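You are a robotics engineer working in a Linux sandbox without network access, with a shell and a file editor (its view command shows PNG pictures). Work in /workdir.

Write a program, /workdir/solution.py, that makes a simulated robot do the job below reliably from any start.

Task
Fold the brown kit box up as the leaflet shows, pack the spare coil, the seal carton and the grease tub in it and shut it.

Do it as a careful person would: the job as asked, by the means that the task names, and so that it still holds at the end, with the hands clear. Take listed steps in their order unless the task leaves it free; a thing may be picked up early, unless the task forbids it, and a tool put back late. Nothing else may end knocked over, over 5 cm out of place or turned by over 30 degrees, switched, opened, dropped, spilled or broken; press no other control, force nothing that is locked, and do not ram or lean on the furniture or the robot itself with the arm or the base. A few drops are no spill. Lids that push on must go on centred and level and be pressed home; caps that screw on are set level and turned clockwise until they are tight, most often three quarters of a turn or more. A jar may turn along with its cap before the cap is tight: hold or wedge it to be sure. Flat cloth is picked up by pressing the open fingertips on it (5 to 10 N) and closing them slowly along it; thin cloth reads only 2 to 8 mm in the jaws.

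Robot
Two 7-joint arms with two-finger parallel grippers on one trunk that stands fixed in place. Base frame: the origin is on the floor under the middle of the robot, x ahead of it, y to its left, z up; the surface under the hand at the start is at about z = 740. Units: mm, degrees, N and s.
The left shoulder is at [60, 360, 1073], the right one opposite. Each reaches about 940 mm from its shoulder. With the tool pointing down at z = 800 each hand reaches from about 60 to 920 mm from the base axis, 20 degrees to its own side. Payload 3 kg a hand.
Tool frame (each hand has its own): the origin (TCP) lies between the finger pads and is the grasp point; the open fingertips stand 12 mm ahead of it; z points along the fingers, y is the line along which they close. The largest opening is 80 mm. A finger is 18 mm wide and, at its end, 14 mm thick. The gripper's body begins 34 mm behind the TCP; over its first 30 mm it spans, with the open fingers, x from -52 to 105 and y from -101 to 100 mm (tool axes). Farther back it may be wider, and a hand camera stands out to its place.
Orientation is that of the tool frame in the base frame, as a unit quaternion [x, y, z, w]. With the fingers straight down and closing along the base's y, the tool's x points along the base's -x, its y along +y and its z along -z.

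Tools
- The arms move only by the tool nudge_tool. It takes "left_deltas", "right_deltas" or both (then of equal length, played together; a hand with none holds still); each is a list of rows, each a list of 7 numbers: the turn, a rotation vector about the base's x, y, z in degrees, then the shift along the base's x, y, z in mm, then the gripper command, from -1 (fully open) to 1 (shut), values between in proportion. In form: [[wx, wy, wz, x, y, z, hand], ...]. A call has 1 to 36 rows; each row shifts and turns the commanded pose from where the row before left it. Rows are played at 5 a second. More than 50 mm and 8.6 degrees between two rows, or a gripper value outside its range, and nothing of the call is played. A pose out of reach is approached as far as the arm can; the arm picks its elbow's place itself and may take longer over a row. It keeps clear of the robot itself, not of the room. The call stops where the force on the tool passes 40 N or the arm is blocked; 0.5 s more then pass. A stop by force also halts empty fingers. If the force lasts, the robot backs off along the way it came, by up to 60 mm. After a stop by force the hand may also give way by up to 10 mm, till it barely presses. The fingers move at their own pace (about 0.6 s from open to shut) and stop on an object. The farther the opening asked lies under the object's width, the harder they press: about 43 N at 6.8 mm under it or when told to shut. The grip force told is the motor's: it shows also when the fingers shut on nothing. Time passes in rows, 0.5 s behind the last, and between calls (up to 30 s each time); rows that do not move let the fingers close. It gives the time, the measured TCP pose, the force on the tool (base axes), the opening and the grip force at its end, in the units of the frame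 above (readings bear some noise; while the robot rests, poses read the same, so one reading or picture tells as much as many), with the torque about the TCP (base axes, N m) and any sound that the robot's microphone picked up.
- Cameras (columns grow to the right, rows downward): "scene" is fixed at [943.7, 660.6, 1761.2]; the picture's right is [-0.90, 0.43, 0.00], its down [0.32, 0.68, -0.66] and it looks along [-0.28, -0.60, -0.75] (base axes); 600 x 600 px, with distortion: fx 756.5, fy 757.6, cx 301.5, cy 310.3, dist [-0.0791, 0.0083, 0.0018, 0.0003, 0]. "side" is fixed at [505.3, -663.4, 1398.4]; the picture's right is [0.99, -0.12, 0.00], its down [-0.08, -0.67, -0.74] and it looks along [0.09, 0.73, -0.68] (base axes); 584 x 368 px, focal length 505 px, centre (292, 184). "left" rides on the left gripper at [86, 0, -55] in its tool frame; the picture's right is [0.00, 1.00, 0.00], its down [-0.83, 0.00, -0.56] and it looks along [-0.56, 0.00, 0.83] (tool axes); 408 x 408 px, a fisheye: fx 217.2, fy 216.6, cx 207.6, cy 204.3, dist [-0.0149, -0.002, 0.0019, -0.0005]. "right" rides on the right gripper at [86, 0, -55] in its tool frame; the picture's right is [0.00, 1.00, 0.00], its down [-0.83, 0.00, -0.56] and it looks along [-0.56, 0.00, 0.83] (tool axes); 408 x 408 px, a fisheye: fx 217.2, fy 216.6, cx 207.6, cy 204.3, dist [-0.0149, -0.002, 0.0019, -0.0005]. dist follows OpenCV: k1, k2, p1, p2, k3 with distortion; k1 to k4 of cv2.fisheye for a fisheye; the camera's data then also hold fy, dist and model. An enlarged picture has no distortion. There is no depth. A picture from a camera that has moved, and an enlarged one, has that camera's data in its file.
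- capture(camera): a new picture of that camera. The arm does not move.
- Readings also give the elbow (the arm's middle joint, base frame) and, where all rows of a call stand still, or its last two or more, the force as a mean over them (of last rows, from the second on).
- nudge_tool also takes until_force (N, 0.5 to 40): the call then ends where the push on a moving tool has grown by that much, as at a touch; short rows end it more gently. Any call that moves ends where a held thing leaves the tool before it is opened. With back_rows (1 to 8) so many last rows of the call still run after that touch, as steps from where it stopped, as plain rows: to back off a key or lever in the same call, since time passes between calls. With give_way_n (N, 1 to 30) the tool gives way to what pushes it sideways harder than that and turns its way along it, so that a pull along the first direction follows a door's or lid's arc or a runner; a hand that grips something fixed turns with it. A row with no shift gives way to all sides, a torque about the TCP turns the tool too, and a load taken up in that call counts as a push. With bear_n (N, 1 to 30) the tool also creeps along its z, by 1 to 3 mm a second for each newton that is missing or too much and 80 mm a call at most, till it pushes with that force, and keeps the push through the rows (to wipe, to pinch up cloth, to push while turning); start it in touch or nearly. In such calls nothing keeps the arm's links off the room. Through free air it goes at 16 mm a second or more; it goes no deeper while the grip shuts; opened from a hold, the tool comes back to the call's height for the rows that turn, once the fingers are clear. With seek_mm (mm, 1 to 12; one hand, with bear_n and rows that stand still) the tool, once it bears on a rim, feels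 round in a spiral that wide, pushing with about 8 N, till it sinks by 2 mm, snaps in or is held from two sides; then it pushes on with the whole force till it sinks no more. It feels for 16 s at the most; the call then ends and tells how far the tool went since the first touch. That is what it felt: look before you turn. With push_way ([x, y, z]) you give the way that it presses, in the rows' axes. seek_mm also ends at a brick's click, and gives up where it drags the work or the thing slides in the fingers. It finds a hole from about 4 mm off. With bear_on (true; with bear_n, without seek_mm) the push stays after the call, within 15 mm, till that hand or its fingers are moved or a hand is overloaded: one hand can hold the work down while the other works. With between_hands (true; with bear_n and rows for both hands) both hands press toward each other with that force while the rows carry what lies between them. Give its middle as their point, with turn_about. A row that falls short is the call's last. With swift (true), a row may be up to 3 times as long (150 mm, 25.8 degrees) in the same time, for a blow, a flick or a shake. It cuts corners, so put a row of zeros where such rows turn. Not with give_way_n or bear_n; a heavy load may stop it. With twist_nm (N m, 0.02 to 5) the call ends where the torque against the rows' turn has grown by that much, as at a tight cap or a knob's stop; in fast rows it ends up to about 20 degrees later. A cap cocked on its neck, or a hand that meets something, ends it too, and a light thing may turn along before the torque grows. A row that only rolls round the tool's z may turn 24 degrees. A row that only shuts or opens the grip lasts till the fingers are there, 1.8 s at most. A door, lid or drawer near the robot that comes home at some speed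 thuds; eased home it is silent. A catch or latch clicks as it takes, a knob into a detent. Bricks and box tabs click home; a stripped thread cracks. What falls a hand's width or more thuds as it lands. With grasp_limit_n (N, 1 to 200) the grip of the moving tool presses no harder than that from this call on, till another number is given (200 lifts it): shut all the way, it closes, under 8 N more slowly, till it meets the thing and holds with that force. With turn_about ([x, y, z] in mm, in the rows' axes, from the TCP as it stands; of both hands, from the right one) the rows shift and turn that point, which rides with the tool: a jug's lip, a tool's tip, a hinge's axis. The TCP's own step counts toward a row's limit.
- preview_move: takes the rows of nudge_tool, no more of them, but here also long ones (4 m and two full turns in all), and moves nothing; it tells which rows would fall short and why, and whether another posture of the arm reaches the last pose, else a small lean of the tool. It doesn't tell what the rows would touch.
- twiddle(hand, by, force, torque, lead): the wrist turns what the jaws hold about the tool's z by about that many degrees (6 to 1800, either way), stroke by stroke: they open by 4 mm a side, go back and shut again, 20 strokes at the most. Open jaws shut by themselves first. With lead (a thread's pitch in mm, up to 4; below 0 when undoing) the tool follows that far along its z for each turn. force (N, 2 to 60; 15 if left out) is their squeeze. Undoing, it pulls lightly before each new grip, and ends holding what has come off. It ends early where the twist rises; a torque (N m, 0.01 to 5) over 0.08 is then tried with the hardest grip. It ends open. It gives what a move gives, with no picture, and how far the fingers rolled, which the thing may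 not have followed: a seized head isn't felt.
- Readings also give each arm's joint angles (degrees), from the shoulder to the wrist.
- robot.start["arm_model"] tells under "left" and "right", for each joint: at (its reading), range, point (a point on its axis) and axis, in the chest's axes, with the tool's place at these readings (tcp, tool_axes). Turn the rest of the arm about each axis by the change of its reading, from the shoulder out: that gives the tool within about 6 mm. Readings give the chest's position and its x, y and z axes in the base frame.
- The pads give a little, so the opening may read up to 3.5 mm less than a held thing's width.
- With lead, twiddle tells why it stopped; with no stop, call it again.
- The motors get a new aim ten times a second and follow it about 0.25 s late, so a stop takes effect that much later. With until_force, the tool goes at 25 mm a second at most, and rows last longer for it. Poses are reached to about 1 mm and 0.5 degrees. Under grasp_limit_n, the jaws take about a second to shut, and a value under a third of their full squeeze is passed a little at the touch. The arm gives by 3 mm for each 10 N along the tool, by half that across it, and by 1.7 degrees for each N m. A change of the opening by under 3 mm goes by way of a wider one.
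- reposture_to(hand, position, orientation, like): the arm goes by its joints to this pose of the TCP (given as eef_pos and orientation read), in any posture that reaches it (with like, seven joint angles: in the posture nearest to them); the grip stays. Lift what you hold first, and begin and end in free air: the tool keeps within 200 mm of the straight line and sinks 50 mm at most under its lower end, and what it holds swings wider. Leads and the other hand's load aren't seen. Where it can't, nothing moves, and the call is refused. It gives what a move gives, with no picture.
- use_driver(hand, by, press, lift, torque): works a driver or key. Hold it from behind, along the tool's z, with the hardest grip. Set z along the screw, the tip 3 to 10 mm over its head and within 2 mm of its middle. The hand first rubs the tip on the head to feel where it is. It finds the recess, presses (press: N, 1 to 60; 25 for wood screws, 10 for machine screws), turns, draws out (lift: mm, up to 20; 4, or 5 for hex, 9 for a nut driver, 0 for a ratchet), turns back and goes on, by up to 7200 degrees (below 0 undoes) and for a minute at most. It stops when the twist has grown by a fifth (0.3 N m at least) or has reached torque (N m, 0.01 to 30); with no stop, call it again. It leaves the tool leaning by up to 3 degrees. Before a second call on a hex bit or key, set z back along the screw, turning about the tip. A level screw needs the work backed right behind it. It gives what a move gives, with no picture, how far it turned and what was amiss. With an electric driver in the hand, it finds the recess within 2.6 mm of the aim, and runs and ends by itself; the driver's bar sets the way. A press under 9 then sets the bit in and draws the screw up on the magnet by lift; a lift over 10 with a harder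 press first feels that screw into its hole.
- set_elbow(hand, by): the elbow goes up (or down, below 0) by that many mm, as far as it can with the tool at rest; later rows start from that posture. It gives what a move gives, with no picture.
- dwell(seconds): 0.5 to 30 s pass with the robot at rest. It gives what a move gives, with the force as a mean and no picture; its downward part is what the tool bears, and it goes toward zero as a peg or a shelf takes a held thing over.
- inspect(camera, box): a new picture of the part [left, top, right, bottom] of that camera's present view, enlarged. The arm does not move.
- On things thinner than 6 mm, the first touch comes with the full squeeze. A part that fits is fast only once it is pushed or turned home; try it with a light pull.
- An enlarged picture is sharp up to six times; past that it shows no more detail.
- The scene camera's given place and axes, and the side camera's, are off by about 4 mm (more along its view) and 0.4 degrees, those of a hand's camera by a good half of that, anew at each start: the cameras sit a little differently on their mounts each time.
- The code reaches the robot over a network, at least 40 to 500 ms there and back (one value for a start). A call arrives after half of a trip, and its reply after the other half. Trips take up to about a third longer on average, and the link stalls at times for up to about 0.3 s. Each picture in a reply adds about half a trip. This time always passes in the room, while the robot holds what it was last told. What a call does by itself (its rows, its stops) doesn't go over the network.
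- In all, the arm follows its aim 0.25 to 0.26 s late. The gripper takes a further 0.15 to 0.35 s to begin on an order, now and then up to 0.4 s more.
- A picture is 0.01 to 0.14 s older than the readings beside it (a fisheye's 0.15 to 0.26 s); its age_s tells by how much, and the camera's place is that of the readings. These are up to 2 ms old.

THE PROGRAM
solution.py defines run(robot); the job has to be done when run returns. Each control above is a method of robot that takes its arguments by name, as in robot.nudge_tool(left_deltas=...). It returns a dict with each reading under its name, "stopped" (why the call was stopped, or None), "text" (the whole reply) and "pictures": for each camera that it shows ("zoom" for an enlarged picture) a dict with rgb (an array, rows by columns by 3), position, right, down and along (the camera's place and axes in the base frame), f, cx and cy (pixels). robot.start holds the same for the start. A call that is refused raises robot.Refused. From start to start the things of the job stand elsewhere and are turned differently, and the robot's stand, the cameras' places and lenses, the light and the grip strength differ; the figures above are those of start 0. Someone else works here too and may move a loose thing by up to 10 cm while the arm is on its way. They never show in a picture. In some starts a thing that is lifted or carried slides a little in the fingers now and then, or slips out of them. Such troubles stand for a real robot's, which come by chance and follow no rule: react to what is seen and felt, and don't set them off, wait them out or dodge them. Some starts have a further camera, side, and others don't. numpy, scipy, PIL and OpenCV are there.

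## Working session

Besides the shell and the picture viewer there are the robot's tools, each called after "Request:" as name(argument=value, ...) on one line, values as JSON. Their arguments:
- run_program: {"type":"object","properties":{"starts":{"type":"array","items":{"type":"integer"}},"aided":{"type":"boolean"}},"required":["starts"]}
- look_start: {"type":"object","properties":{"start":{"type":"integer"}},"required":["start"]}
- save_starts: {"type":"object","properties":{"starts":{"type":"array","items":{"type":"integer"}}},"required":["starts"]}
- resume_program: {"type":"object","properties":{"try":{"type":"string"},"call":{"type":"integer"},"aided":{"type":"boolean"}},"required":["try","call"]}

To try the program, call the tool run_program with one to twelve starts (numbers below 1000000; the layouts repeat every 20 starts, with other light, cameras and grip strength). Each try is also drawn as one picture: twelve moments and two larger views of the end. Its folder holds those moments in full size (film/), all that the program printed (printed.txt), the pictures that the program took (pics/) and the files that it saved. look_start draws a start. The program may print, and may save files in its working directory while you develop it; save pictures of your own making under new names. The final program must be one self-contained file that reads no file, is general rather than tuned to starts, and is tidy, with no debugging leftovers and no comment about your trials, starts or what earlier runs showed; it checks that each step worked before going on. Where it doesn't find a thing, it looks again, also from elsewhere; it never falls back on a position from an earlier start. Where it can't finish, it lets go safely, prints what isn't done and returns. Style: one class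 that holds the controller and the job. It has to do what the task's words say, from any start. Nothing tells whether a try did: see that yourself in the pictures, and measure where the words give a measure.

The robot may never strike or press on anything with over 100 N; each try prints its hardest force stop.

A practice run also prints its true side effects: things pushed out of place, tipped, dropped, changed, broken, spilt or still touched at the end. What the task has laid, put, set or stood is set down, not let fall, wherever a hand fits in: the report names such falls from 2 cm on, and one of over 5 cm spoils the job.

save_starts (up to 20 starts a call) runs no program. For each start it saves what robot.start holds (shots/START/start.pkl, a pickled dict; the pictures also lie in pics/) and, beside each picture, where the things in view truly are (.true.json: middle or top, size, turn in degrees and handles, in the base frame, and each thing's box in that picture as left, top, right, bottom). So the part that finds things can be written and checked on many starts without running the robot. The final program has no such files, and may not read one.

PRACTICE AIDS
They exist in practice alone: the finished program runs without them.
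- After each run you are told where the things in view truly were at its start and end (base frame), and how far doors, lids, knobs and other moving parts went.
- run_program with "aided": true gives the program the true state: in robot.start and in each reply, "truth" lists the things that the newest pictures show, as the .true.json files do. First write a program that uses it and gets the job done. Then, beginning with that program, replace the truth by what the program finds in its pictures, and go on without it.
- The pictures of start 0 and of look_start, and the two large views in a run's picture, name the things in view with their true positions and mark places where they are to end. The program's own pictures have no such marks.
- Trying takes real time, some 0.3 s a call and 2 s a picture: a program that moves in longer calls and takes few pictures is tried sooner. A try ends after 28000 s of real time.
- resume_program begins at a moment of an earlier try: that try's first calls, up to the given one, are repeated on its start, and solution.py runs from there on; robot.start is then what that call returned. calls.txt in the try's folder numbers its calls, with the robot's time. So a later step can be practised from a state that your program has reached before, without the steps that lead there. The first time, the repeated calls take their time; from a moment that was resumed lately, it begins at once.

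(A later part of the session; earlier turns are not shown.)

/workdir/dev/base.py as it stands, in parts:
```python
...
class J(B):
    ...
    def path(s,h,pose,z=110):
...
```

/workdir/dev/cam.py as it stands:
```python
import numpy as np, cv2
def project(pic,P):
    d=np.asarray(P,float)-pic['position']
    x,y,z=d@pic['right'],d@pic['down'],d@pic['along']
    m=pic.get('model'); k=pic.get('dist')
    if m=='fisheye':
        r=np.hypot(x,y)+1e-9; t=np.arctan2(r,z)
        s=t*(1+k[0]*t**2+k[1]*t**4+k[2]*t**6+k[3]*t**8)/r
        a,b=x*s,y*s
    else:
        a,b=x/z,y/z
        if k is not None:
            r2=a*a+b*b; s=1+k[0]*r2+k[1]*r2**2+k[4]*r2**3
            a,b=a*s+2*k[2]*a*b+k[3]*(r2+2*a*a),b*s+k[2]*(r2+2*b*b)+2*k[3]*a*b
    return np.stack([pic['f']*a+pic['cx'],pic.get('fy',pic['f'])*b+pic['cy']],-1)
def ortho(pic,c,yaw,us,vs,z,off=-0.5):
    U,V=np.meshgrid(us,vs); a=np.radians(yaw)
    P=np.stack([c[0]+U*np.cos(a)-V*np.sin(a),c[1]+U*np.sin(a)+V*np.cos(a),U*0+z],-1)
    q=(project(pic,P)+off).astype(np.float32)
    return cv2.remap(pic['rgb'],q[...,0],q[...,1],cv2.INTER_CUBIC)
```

```bash
cd /workdir/runs; for d in 042*; do echo $d; cut -c1-200 $d/log.txt | grep -v END; done
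```

```text
042_start16
8 2.5 80 | -6 [-0.6  0.4  2.1] [1.1 2.6 7.2] | -13 [-1.6 -0.3  3.2] [3.2 0.3 7.4] [-17.5   3.3]
8 2.5 80 | 10 [-0.   4.6  9.4] [-2.1 -5.1 11.2] | 21 [-0.4  3.1  8.2] [-0.8 -3.1  6.4] [ 7.2 -1.1]
65 !! work:806 stopped in row 6 (left hand): the force on the tool passed its limit at 40 N (the readings are from after the stop); the commanded pose is now the mea[array([-18. ,  74.2,   5. ]), arra
14 2.5 80 | -11 [-6.9 -1.8 16.4] [ 5.4  0.4 10.7]
14 2.5 80 | 10 [0.9 4.6 8.4] [-2.8 -4.5 10.7] | 22 [-1.5  5.  12.1] [ 2.3 -6.9 10.5] [9.1 2.2]
8 5 80 | -9 [-1.7 -1.6  7.1] [1.2 3.3 4.7] | -19 [-2.5 -1.5  8.1] [3.  0.3 7.2] [-5.7 -1.8]
8 5 80 | 9 [1.9 2.6 6.9] [-0.1 -2.   5.8] | 18 [0.4 2.4 7.8] [-0.9 -3.3  7.4] [ 5.7 -0.3]
126 !! work:806 stopped in row 6 (left hand): the force on the tool passed its limit at 40 N (the readings are from after the stop); the commanded pose is now the mea[array([-42.2,  83.2,   4.9]), arr
14 2.5 100
142 !! work:806 stopped in row 6 (right hand): the force on the tool passed its limit at 40 N (the readings are from after the stop); the commanded pose is now the me[array([-43.8,  82.2,   5. ]), arr
14 5 100 | 12 [ 3.2  2.9 14. ] [-6.  -2.9 13.3]
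5 2.5 100 | -10 [-1.3 -0.8  3.9] [1.7 1.9 5.9] | -22 [-2.1  1.   3.8] [ 3.  -0.8  7.3] [-1.1  0.3]
173 !! work:817 stopped in row 4 (right hand): the force on the tool passed its limit at 40 N (the readings are from after the stop); the commanded pose is now the me[array([ 190.6, -126.4,    0.3])] 
push 1 -18 [-11.9 -29.6   0. ] [-0.7  0.3  0.2] [218.5  30.5   0.5]
201 !! work:817 stopped in row 3 (right hand): the force on the tool passed its limit at 40 N (the readings are from after the stop); the commanded pose is now the me[array([ 189.6, -130.9,    0.2])] 
push 3 -18 [-12.  -27.6   0. ] [-1.   2.4  2.5] [217.4  30.4   0.5]
042_start17
8 2.5 80 | -11 [-4.4  1.9  9.8] [ 3.7 -0.6  9.7] | -24 [-3.6  1.2 12.1] [ 3.8 -3.6  7.8] [-0.7 -0.1]
8 2.5 80 | 11 [2.9 2.9 5.2] [-4.4 -2.1 11.7] | 22 [1.6 3.  6.2] [-2.6 -4.5 10. ] [4.7 0.8]
50 !! work:806 stopped in row 4 (left hand): the force on the tool passed its limit at 40 N (the readings are from after the stop); the commanded pose is now the mea[array([-8.2, 77.5,  4.8]), array([
14 2.5 80
14 2.5 80 | 12 [ 3.8  1.2 12.1] [-5.8 -1.6 17.1] | 25 [ 7.   2.  12.9] [-4.6 -2.  14.4] [2.1 0.2]
8 5 80 | -9 [-2.4  2.7 10.1] [ 2.8 -1.   8.3] | -19 [-4.2  3.8 12.5] [ 1.2 -3.8  9. ] [ 4.9 -2.2]
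8 5 80 | 11 [ 2.8 -0.6  6.3] [-3.8  0.1 10.6] | 22 [3.7 1.5 7.9] [-3.7 -1.9 11.6] [-1.1 -3.4]
14 2.5 100 | -13 [-4.4  0.7 11.6] [ 3.2 -1.8  7.7] | -27 [-3.7  2.8 11.2] [ 2.4 -1.3  9.5] [ 2.2 -2.5]
121 !! work:806 stopped in row 3 (right hand): the force on the tool passed its limit at 40 N (the readings are from after the stop); the commanded pose is now the me[array([34.3, 97. ,  4.8]), array(
14 5 100
5 2.5 100 | -10 [-3.3 -0.6  7.4] [ 0.5 -0.7  4.1] | -19 [-1.5  0.4  5.8] [ 1.2 -0.5  1.7] [12.6 -4.3]
158 !! work:817 stopped in row 20 (right hand): the force on the tool passed its limit at 40 N (the readings are from after the stop); the commanded pose is now the m[array([210.2, -72.7,   0.2])] | |
push 1 -18 [-12.1 -28.4   0. ] [ 0.5 -0.5 -0.3] [216.6  30.    1.7]
179 !! work:815 stopped in row 11 (right hand): the force on the tool passed its limit at 40 N (the readings are from after the stop); the commanded pose is now the m[array([ 191.6, -134. ,   27.3])] 
push 3 -17 [-11.3 -33.5   0. ] [-2.1  2.3  3.2] [217.1  30.1   0.3]
042_start6
8 2.5 80 | -12 [-3.2  2.   8.2] [ 1.2 -0.2  7.4] | -24 [-4.9  3.4 13.4] [ 2.7 -3.6  8.1] [-0.2 -0.2]
8 2.5 80 | 11 [3.1 1.6 5.5] [-3.9 -2.6 11.4] | 23 [2.8 2.1 6.2] [-2.7 -3.1 12. ] [6.2 1. ]
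14 2.5 80 | -12 [-6.7  1.  16. ] [ 5.  -2.6 11.3] | -26 [-5.1  4.4 16.7] [ 4.5 -5.7 11.5] [ 2.6 -0.5]
68 !! work:806 stopped in row 6 (right hand): the force on the tool passed its limit at 40 N (the readings are from after the stop); the commanded pose is now the me[array([ 0.4, 80. ,  5.1]), array([
14 2.5 80
8 5 80 | -9 [-3.6 -0.4  8.8] [ 3.5 -1.4  7. ] | -20 [-3.7  2.3  9.8] [ 3.8 -0.1  6. ] [-2.4  0.8]
8 5 80 | 8 [0.9 3.1 6.6] [-4.2 -1.6 10.1] | 18 [1.3 3.6 5.8] [-1.4 -3.5  8.1] [ 7.3 -0.1]
14 2.5 100 | -13 [-5.2 -1.  13.1] [ 5.  -0.7 10.6] | -26 [-5.5  1.3 15.2] [ 5.8 -0.5 11.9] [ 2. -0.]
14 5 100 | 13 [ 3.4  2.7 10.4] [-3.9 -3.4 13.2] | 26 [-0.3  2.9 11. ] [-1.9 -7.4 14.2] [ 2.1 -0. ]
5 2.5 100 | -10 [-1.2  0.1  4.3] [ 2.5 -1.1  4.6] | -21 [0.6 1.1 3.4] [ 1.2 -0.1  6.7] [-1.6  1.7]
push 0 18 [-9.  29.3  0. ] [-1.6  0.1 -0.6] [217.6 -30.8   0.3]
164 !! work:815 out of reacharm can: row 9 (row 9: the arm is stretched; short by 13.0 mm and 0.0 degrees)[array([188.4, 120. ,  96.8])] | | d0,0,0 
push 2 19 [-8.  27.9 -1. ] [-0.3 -0.9  0.5] [216.4 -29.8   0.4]
184 !! work:815 out of reacharm can: row 8 (row 8: the arm is stretched; short by 36.0 mm and 0.0 degrees)[array([191.8,  59.4,  96.5])] | | d0,0,0 
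```

```bash
cd /workdir; cat > dev/t1.py <<'E'
import pickle,glob,sys,numpy as np,cv2
sys.path.insert(0,'dev')
from cam import *
fs=sorted(glob.glob('runs/04[0-2]*/v001_table.pkl')); rows=[]
for f in fs[:5]:
    v=pickle.load(open(f,'rb')); col=[]
    for p in v['pics']:
        xs=np.arange(1000,150,-3.); ys=np.arange(500,-520,-3.)
        im=ortho(p,(0,0),0,xs,ys,741).transpose(1,0,2).copy(); L=np.log(cv2.GaussianBlur(im.astype(np.float32),(0,0),.8)+4)
        s=L[...,0]-L[...,2]; t=L[...,1]-.5*(L[...,0]+L[...,2])
        col+=[cv2.applyColorMap(np.clip((s+.1)*300,0,255).astype(np.uint8),cv2.COLORMAP_TURBO)]
        if p['hand']=='right': col+=[cv2.applyColorMap(np.clip(t*1200+128,0,255).astype(np.uint8),cv2.COLORMAP_TURBO)]
    rows.append(np.vstack(col))
cv2.imwrite('/tmp/m.png',np.hstack(rows))
E
python3 dev/t1.py; python3 - <<'E'
import json,glob
for i in range(20):
    T={}
    for f in glob.glob(f'/workdir/shots/{i}/pics/*.true.json'):
        for t in json.load(open(f))['things']: T[t['name']]=t
    l=T.get('leaflet'); print(i,l and (l.get('centre'),l.get('size'),l.get('yaw')),T['locating ring']['centre'][:2] if 'locating ring' in T else None, end=' ; ' if i%2==0 else '\n')
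E
```

```text
0 None [538.0, 402.0] ; 1 None [438.0, 252.0]
2 None [438.0, 302.0] ; 3 None [438.0, 402.0]
4 None [538.0, 352.0] ; 5 ([858.0, -210.0, 873.0], [420.0, 193.0, 265.0], -89.0) None
6 None [538.0, 352.0] ; 7 None [438.0, 302.0]
8 None [538.0, 352.0] ; 9 None [488.0, 352.0]
10 None [538.0, 302.0] ; 11 None [538.0, 402.0]
12 None [438.0, 352.0] ; 13 None [588.0, 252.0]
14 None [538.0, 402.0] ; 15 None None
16 None [438.0, 302.0] ; 17 None [488.0, 352.0]
18 None [588.0, 302.0] ; 19 None [538.0, 302.0]
```

View /tmp/m.png

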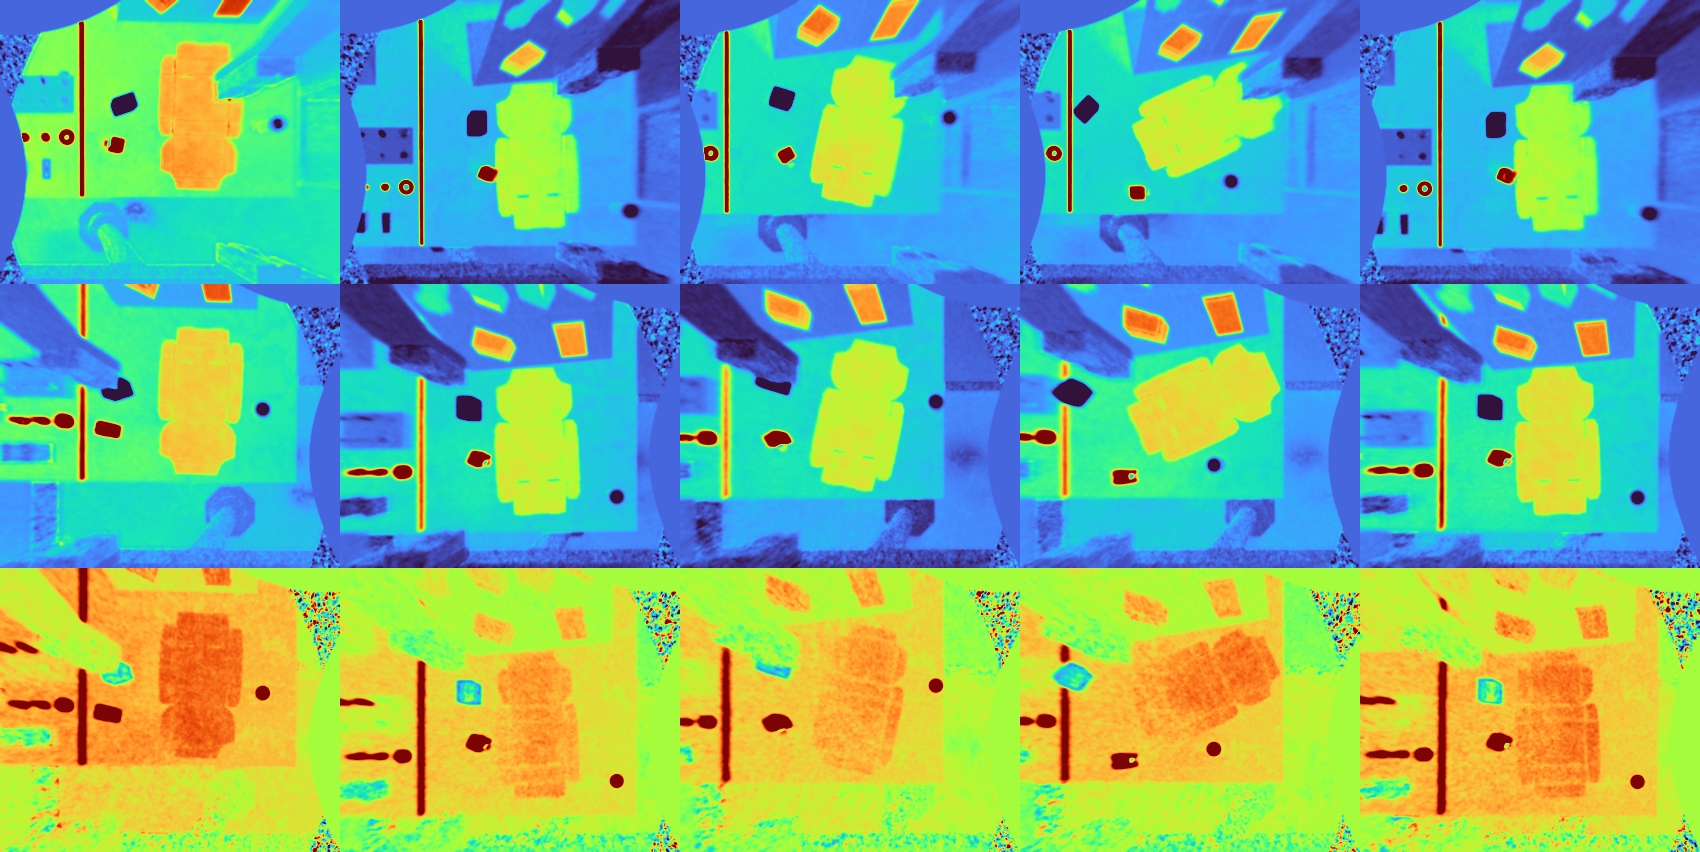

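```bash
cd /workdir; ls runs/040_start60/*.pkl | wc -l; cat > dev/t2.py <<'E'
import pickle,glob,sys,numpy as np,cv2
rows=[]
for n,k in ((17,0),(24,1),(27,0),(31,0)):
    v=pickle.load(open(glob.glob(f'runs/040_start60/v{n:03d}*')[0],'rb')); p=v['pics'][min(k,len(v['pics'])-1)]; im=p['rgb']
    L=np.log(cv2.GaussianBlur(im.astype(np.float32),(0,0),.6)+4); s=L[...,0]-L[...,2]
    rows.append(np.vstack([im[:340,:,::-1],cv2.applyColorMap(np.clip((s+.1)*300,0,255).astype(np.uint8),cv2.COLORMAP_TURBO)[:340]]))
cv2.imwrite('/tmp/m.png',np.hstack(rows))
E
python3 dev/t2.py
```

```text
37
```

View /tmp/m.png

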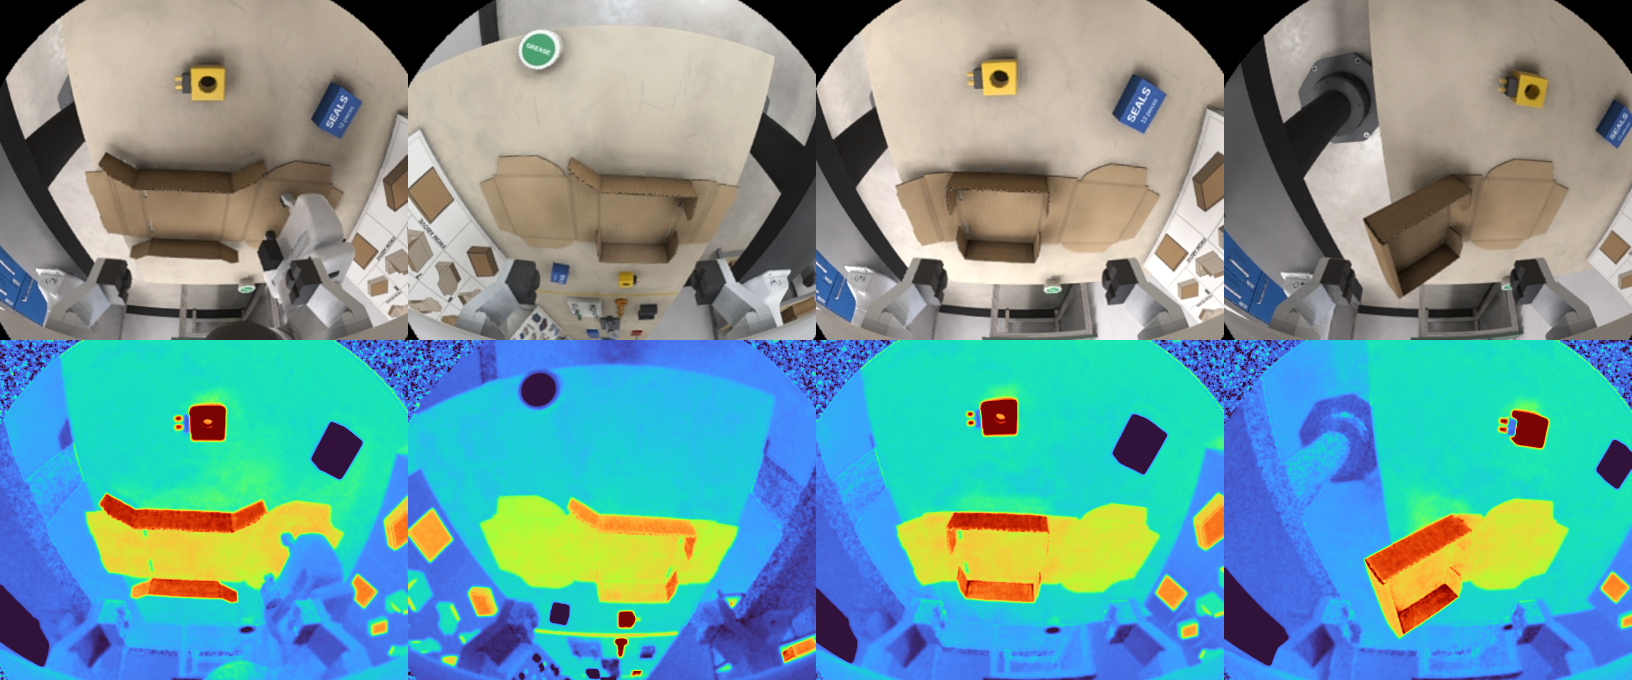

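```bash
cd /workdir && ls -la . src dev && cat src/a_head.py src/a_model.py
```

```text
.:
total 76
drwxr-xr-x  9 agent agent  4096 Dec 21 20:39 .
drwxr-xr-x 22 root  root   4096 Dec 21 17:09 ..
drwxr-xr-x  2 agent agent  4096 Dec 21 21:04 __pycache__
drwxr-xr-x  2 agent agent  4096 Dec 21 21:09 dev
drwxr-xr-x  2 agent agent  4096 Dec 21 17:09 pics
drwxr-xr-x 57 agent agent  4096 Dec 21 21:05 runs
drwxr-xr-x 22 agent agent  4096 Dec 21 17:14 shots
-rw-r--r--  1 agent agent 40378 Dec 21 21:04 solution.py
drwxr-xr-x  2 agent agent  4096 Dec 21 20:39 src
drwxr-xr-x  3 agent agent  4096 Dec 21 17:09 start0

dev:
total 96
drwxr-xr-x 2 agent agent 4096 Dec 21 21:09 .
drwxr-xr-x 9 agent agent 4096 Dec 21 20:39 ..
-rw-r--r-- 1 agent agent 9142 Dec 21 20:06 base.py
-rwxr-xr-x 1 agent agent  208 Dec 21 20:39 build.sh
-rw-r--r-- 1 agent agent  886 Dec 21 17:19 cam.py
-rw-r--r-- 1 agent agent 1859 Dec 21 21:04 e.py
-rw-r--r-- 1 agent agent 1249 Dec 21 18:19 e1.py
-rw-r--r-- 1 agent agent  828 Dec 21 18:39 fk.py
-rw-r--r-- 1 agent agent 5310 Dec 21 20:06 late.py
-rwxr-xr-x 1 agent agent   87 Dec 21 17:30 log.sh
-rwxr-xr-x 1 agent agent  439 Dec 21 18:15 mk.sh
-rw-r--r-- 1 agent agent  504 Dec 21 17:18 mont.py
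-rw-r--r-- 1 agent agent  640 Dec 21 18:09 over.py
-rw-r--r-- 1 agent agent  370 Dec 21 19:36 pv.py
-rw-r--r-- 1 agent agent 4902 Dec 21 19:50 steps.py
-rw-r--r-- 1 agent agent 1045 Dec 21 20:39 stub.py
-rw-r--r-- 1 agent agent  764 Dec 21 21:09 t1.py
-rw-r--r-- 1 agent agent  475 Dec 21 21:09 t2.py
-rw-r--r-- 1 agent agent 4511 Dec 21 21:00 trace.py

src:
total 52
drwxr-xr-x 2 agent agent  4096 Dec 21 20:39 .
drwxr-xr-x 9 agent agent  4096 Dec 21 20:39 ..
-rw-r--r-- 1 agent agent  2572 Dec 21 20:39 a_head.py
-rw-r--r-- 1 agent agent   196 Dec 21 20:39 a_model.py
-rw-r--r-- 1 agent agent  9432 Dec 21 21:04 b_motion.py
-rw-r--r-- 1 agent agent  1479 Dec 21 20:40 c_vision.py
-rw-r--r-- 1 agent agent 19284 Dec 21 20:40 d_job.py
"""Folds the kit box as its leaflet shows, packs the coil, the carton and the tub, and shuts it.

Hand poses are (position, rotation, opening) in the box frame: its origin lies on the table under
the middle of the box's floor, u points to the lid, v to the left and z up. Units: mm, degrees, N.
"""
import cv2
import numpy as np
from scipy.spatial.transform import Rotation

TABLE_Z = 740.0
HANDS = ('left', 'right')
SIDE = {'left': 1, 'right': -1}
OTHER = {'left': 'right', 'right': 'left'}
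U, V, Z = np.eye(3)
DOWN = np.diag([-1.0, 1.0, -1.0])
TIP = (0, 0, 12)            # middle of the fingertips, in the tool frame
HALF = 1.4                  # half the thickness of the card
CARD, TUB, COIL, CARTON = 'box', 'grease tub', 'spare coil', 'seal carton'
SIZE = {TUB: (44, 44, 27), COIL: (44, 36, 28), CARTON: (60, 40, 26)}
PLACE = {TUB: (32, -32), COIL: (32, 36), CARTON: (-22, 0)}


def cos(angle):
    return np.cos(np.radians(angle))


def sin(angle):
    return np.sin(np.radians(angle))


def wrap(angle, period=360):
    return (angle + period / 2) % period - period / 2


def turn(axis, angle):
    return Rotation.from_rotvec(np.radians(angle) * np.asarray(axis, float)).as_matrix()


def level(angle):
    """Unit vector in the table's plane."""
    return cos(angle) * U + sin(angle) * V


def steep(angle):
    """Unit vector that rises by this angle from u."""
    return cos(angle) * U + sin(angle) * Z


def posture(camera, lean=0, way=0):
    """Fingers down, the camera toward one direction and the hand leaning toward another."""
    return turn(np.cross(Z, level(way)), lean) @ turn(Z, camera + 180) @ DOWN


def pose(point, rotation, opening=0, on=TIP):
    """The pose that puts the tool's point `on` at `point`."""
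    return np.asarray(point, float) - rotation @ np.asarray(on, float), rotation, opening


def foremost(rotation, way, width=13):
    """The point of the fingertips that lies farthest along a direction."""
    x, y, _ = np.clip(6 * rotation.T @ way, -1, 1)
    return 9 * x, width * y, 12


def standing(point, rotation, opening=0):
    """The pose whose lowest fingertip corner is at the height of `point`."""
    rise = 9 * abs(rotation[2, 0]) + (opening / 2 + 13) * abs(rotation[2, 1])
    return pose(point + rise * Z, rotation, opening)


def reared(hand_pose, angle):
    """A pose carried along with the tray as it tips up about the crease of the back wall."""
    position, rotation, opening = hand_pose
    hinge, tip = 69 * U + HALF * Z, turn(V, angle)
    return hinge + tip @ (position - hinge), tip @ rotation, opening

WING, FLAP = 94, 92
PANELS = ['front wall', 'wall top', 'inner wall', 'back wall', 'lid', 'flap'] + [
    hand + part for hand in HANDS for part in (' side', ' front ear', ' back ear', ' wing')]
```

```bash
cd /workdir && cat src/b_motion.py src/c_vision.py
```

```text
class KitBoxJob:
    """The controller and the job. A blocked move raises InterruptedError; giving up, RuntimeError."""

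    def __init__(self, robot):
        self.robot = robot
        self.reading = robot.start
        self.clicks = 0
        self.aim = {}
        self.opening = {hand: 80 for hand in HANDS}
        self.set_frame((500, 0), 0)
        self.fold = dict.fromkeys(PANELS, 0.0)
        self.unsure = set()
        self.tray_reared = False
        self.limits = {}
        self.things = {}
        self.packed = []
        for hand in HANDS:
            self.take_aim(hand)

    # ---------------------------------------------------------------- moving the hands

    def set_frame(self, middle, yaw):
        self.origin = np.array([middle[0], middle[1], TABLE_Z])
        self.yaw = wrap(yaw)
        self.axes = turn(Z, yaw)

    def local(self, hand_pose):
        """A pose in the base frame, told in the box frame."""
        position, rotation, opening = hand_pose
        return self.axes.T @ (position - self.origin), self.axes.T @ rotation, opening

    def measured(self, hand):
        return (np.array(self.reading[hand + '_eef_pos']),
                Rotation.from_quat(self.reading[hand + '_orientation']).as_matrix())

    def where(self, hand, on=TIP):
        position, rotation, _ = self.local((*self.measured(hand), 0))
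        return position + rotation @ np.asarray(on, float)

    def force(self, hand):
        return self.axes.T @ self.reading[hand + '_force']

    def width(self, hand):
        return self.reading[hand + '_gripper_width']

    def shifted(self, hand, shift=(0, 0, 0), opening=None):
        position, rotation, was = self.local((*self.aim[hand], self.opening[hand]))
        return position + shift, rotation, was if opening is None else opening

    def take_aim(self, hand, trust=1.0):
        """Draws the remembered aim toward the measured pose, allowing for the arm's give."""
        position, rotation = self.measured(hand)
        load = rotation.T @ self.reading[hand + '_force']
        loaded = np.linalg.norm(load) > 2.5
        if trust == 1:
            self.aim[hand] = position - loaded * rotation @ (load * [.15, .15, .3]), rotation
        elif not loaded:
            old_position, old_rotation = self.aim[hand]
            twist = Rotation.from_matrix(rotation @ old_rotation.T).as_rotvec()
            self.aim[hand] = (old_position + trust * (position - old_position),
                              Rotation.from_rotvec(trust * twist).as_matrix() @ old_rotation)

    def move(self, goals, step=40, swing=8, still=0, **options):
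        """Leads each hand through its poses. False tells that a touch ended the move early."""
        goals = {hand: goal if isinstance(goal, list) else [goal] for hand, goal in goals.items()}
        rows = {hand: [] for hand in goals}
        aim = dict(self.aim)
        for k in range(max(map(len, goals.values()))):
            legs, count = {}, 1
            for hand, poses in goals.items():
                position, rotation, self.opening[hand] = poses[min(k, len(poses) - 1)]
                position, rotation = self.origin + self.axes @ position, self.axes @ rotation
                twist = np.degrees(Rotation.from_matrix(rotation @ aim[hand][1].T).as_rotvec())
                shift = position - aim[hand][0]
                legs[hand], aim[hand] = np.r_[twist, shift], (position, rotation)
                count = max(count, int(np.ceil(max(np.linalg.norm(twist) / swing,
                                                   np.linalg.norm(shift) / step))))
            for hand, leg in legs.items():
                rows[hand] += [[*(leg / count).tolist(), float(1 - self.opening[hand] / 40)]] * count
        for own in rows.values():
            own += [[0] * 6 + own[-1][6:]] * still
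        for first in range(0, len(own), 36):
            self.reading = self.robot.nudge_tool(
                **{hand + '_deltas': rows[hand][first:first + 36] for hand in goals}, **options)
            text, stop = self.reading['text'], self.reading['stopped'] or ''
            self.clicks += sum(line.count('click') for line in text.splitlines() if 'heard' in line)
            if stop or 'out of reach' in text:
                for hand in goals:
                    self.take_aim(hand)
                if 'as was asked' in stop or 'held thing' in stop:
                    return False
                raise InterruptedError(stop or 'out of reach')
        for hand in goals:
            self.aim[hand] = aim[hand]
            lengths = [length for length in np.linalg.norm(np.array(rows[hand])[:, 3:6], axis=1) if length]
            if lengths:
                self.take_aim(hand, .6 if len(lengths) > 1 and max(lengths[-3:]) < 2.6 else .2)
        return True

    def go(self, hand, poses, **options):
        return self.move({hand: poses}, **options)

    def grip(self, hand, opening, still=4, **options):
        return self.go(hand, self.shifted(hand, opening=opening), still=still, **options)

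    def wait(self, seconds):
        self.reading = self.robot.dwell(seconds=seconds)

    def wrist(self, hand, rotation):
        """Splits a rotation into a lean and a yaw that lies within the wrist's range."""
        rotation = self.axes @ rotation
        axis = np.cross(Z, -rotation[:, 2])
        size = np.linalg.norm(axis)
        lean = axis / (size + 1e-12) * np.arctan2(size, -rotation[2, 2])
        x, y, _ = Rotation.from_rotvec(-lean).apply(rotation[:, 0])
        middle = -57 * SIDE[hand]
        return lean, middle + wrap(np.degrees(np.arctan2(y, x)) + 180 - middle)

    def route(self, hand, goal, height):
        """Poses that lead up to a height, across, and down to the goal."""
        start = self.shifted(hand)
        (lean0, yaw0), (lean1, yaw1) = self.wrist(hand, start[1]), self.wrist(hand, goal[1])
        first, last = (np.r_[end[0][:2], max(height, end[0][2])] for end in (start, goal))
        poses = [(first, *start[1:])] if start[0][2] < height - 1 else []
        count = 1 + int(max(abs(yaw1 - yaw0) / 7.5, np.linalg.norm(last - first) / 42,
                            np.degrees(np.linalg.norm(lean1 - lean0)) / 3))
        for k in np.linspace(0, 1, count + 1)[1:]:
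            lean = Rotation.from_rotvec(lean0 + k * (lean1 - lean0)).as_matrix()
            rotation = self.axes.T @ lean @ turn(Z, yaw0 + k * (yaw1 - yaw0)) @ DOWN
            poses.append((first + k * (last - first), rotation, goal[2]))
        return poses + [goal]

    def travel(self, goals, height=110, **options):
        routes = {hand: self.route(hand, goal, height) for hand, goal in goals.items()}
        return self.move(routes, step=45, swing=8.5, **options)

    def rise(self, hand, height=100):
        """Lifts a hand straight up, gently at first."""
        rest = max(18, height - self.shifted(hand)[0][2])
        self.go(hand, [self.shifted(hand, k * Z) for k in (2, 4, 7, 11, 18, rest)])

    def park(self, *hands):
        self.travel({hand: self.local(pose((450, 330 * SIDE[hand], TABLE_Z + 210),
                                           posture(90 * SIDE[hand]), 80)) for hand in hands}, 190)

    def creep(self, hand, way, force, most, gain=.16):
        """Pushes in small steps till the force is there; tells whether it came."""
        self.grip(hand, None, 1)
        while most > 0:
            felt = -self.force(hand) @ way
            if felt > .88 * force:
                return True
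            step = np.clip((force - felt) * gain, .3, 2)
            self.go(hand, self.shifted(hand, step * way), step=.55, still=2)
            most -= step
        return False

    def bear(self, hands, force):
        """Lowers hands that stand just above the card till each presses on it with this force."""
        for _ in range(9):
            missing = {hand: force - self.force(hand)[2] for hand in hands}
            if max(map(abs, missing.values())) < 2:
                break
            self.move({hand: self.shifted(hand, -np.clip(.33 * missing[hand], -2, 4) * Z) for hand in hands},
                      step=1.5, still=2)
        if any(self.force(hand)[2] < force / 2 or self.where(hand)[2] > 12 for hand in hands):
            raise InterruptedError('a hand does not rest on the card')

    def hold_down(self, hand, spot, rotation, opening, force=22):
        """Sets the fingertips on the card and leaves them pressing there."""
        self.travel({hand: standing(np.r_[spot, 12], rotation, opening)})
        self.go(hand, standing(np.r_[spot, 4], rotation, opening), step=2, still=2)
        self.bear([hand], force)

    def pinch(self, hand, least, most, force=200):
        """Shuts the fingers on something of a known thickness."""
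        self.grip(hand, 0, 5, grasp_limit_n=force)
        for _ in range(10):
            if self.width(hand) < most:
                break
            self.grip(hand, 0, 10)
        if not least < self.width(hand) < most:
            raise InterruptedError('the fingers do not hold what they should')

    def withdraw(self):
        """Lets go and lifts whichever hand is low, the less loaded one first."""
        for hand in sorted(HANDS, key=lambda hand: self.force(hand)[2]):
            if self.where(hand)[2] < 95:
                if self.opening[hand] == 0 and self.width(hand) > 1.5:
                    self.grip(hand, min(80, self.width(hand) + 16))
                self.rise(hand, 110)

    # ---------------------------------------------------------------- seeing

    def lookout(self, hand):
        side = SIDE[hand]
        x, y, _ = self.origin + 40 * self.axes[:, 0]
        return self.local(pose((min(x, 620), y + 170 * side, TABLE_Z + 200), posture(90 * side, 10, 90 * side), 80))

    def look(self, *hands):
        """Finds the box and its folds again from the lookouts of these hands."""
        hands = hands or HANDS
        self.travel({hand: self.lookout(hand) for hand in hands}, 170, still=2)
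        self.fit_box([self.picture(hand) for hand in hands])

    def picture(self, hand):
        return self.robot.capture(camera=hand)['pictures'][hand]

    def expect(self, panel, angle):
        """Notes where a panel should have come to rest, for the next look to check."""
        self.fold[panel] = angle
        self.unsure.add(panel)

    def survey(self):
        self.travel({hand: self.local(pose((480, 200 * SIDE[hand], TABLE_Z + 290), posture(90 * SIDE[hand]), 80))
                     for hand in HANDS}, 290, still=2)
        self.fit_table([self.picture(hand) for hand in HANDS])

    def calibrate(self):
        pictures = []
        for u, camera in ((-10, 180), (130, 20)):
            self.travel({hand: pose((u, 170 * SIDE[hand], 200), posture(camera * SIDE[hand]), 80)
                         for hand in HANDS}, 170, still=2)
            pictures += [self.picture(hand) for hand in HANDS]
        self.fit_mounts(pictures)
```

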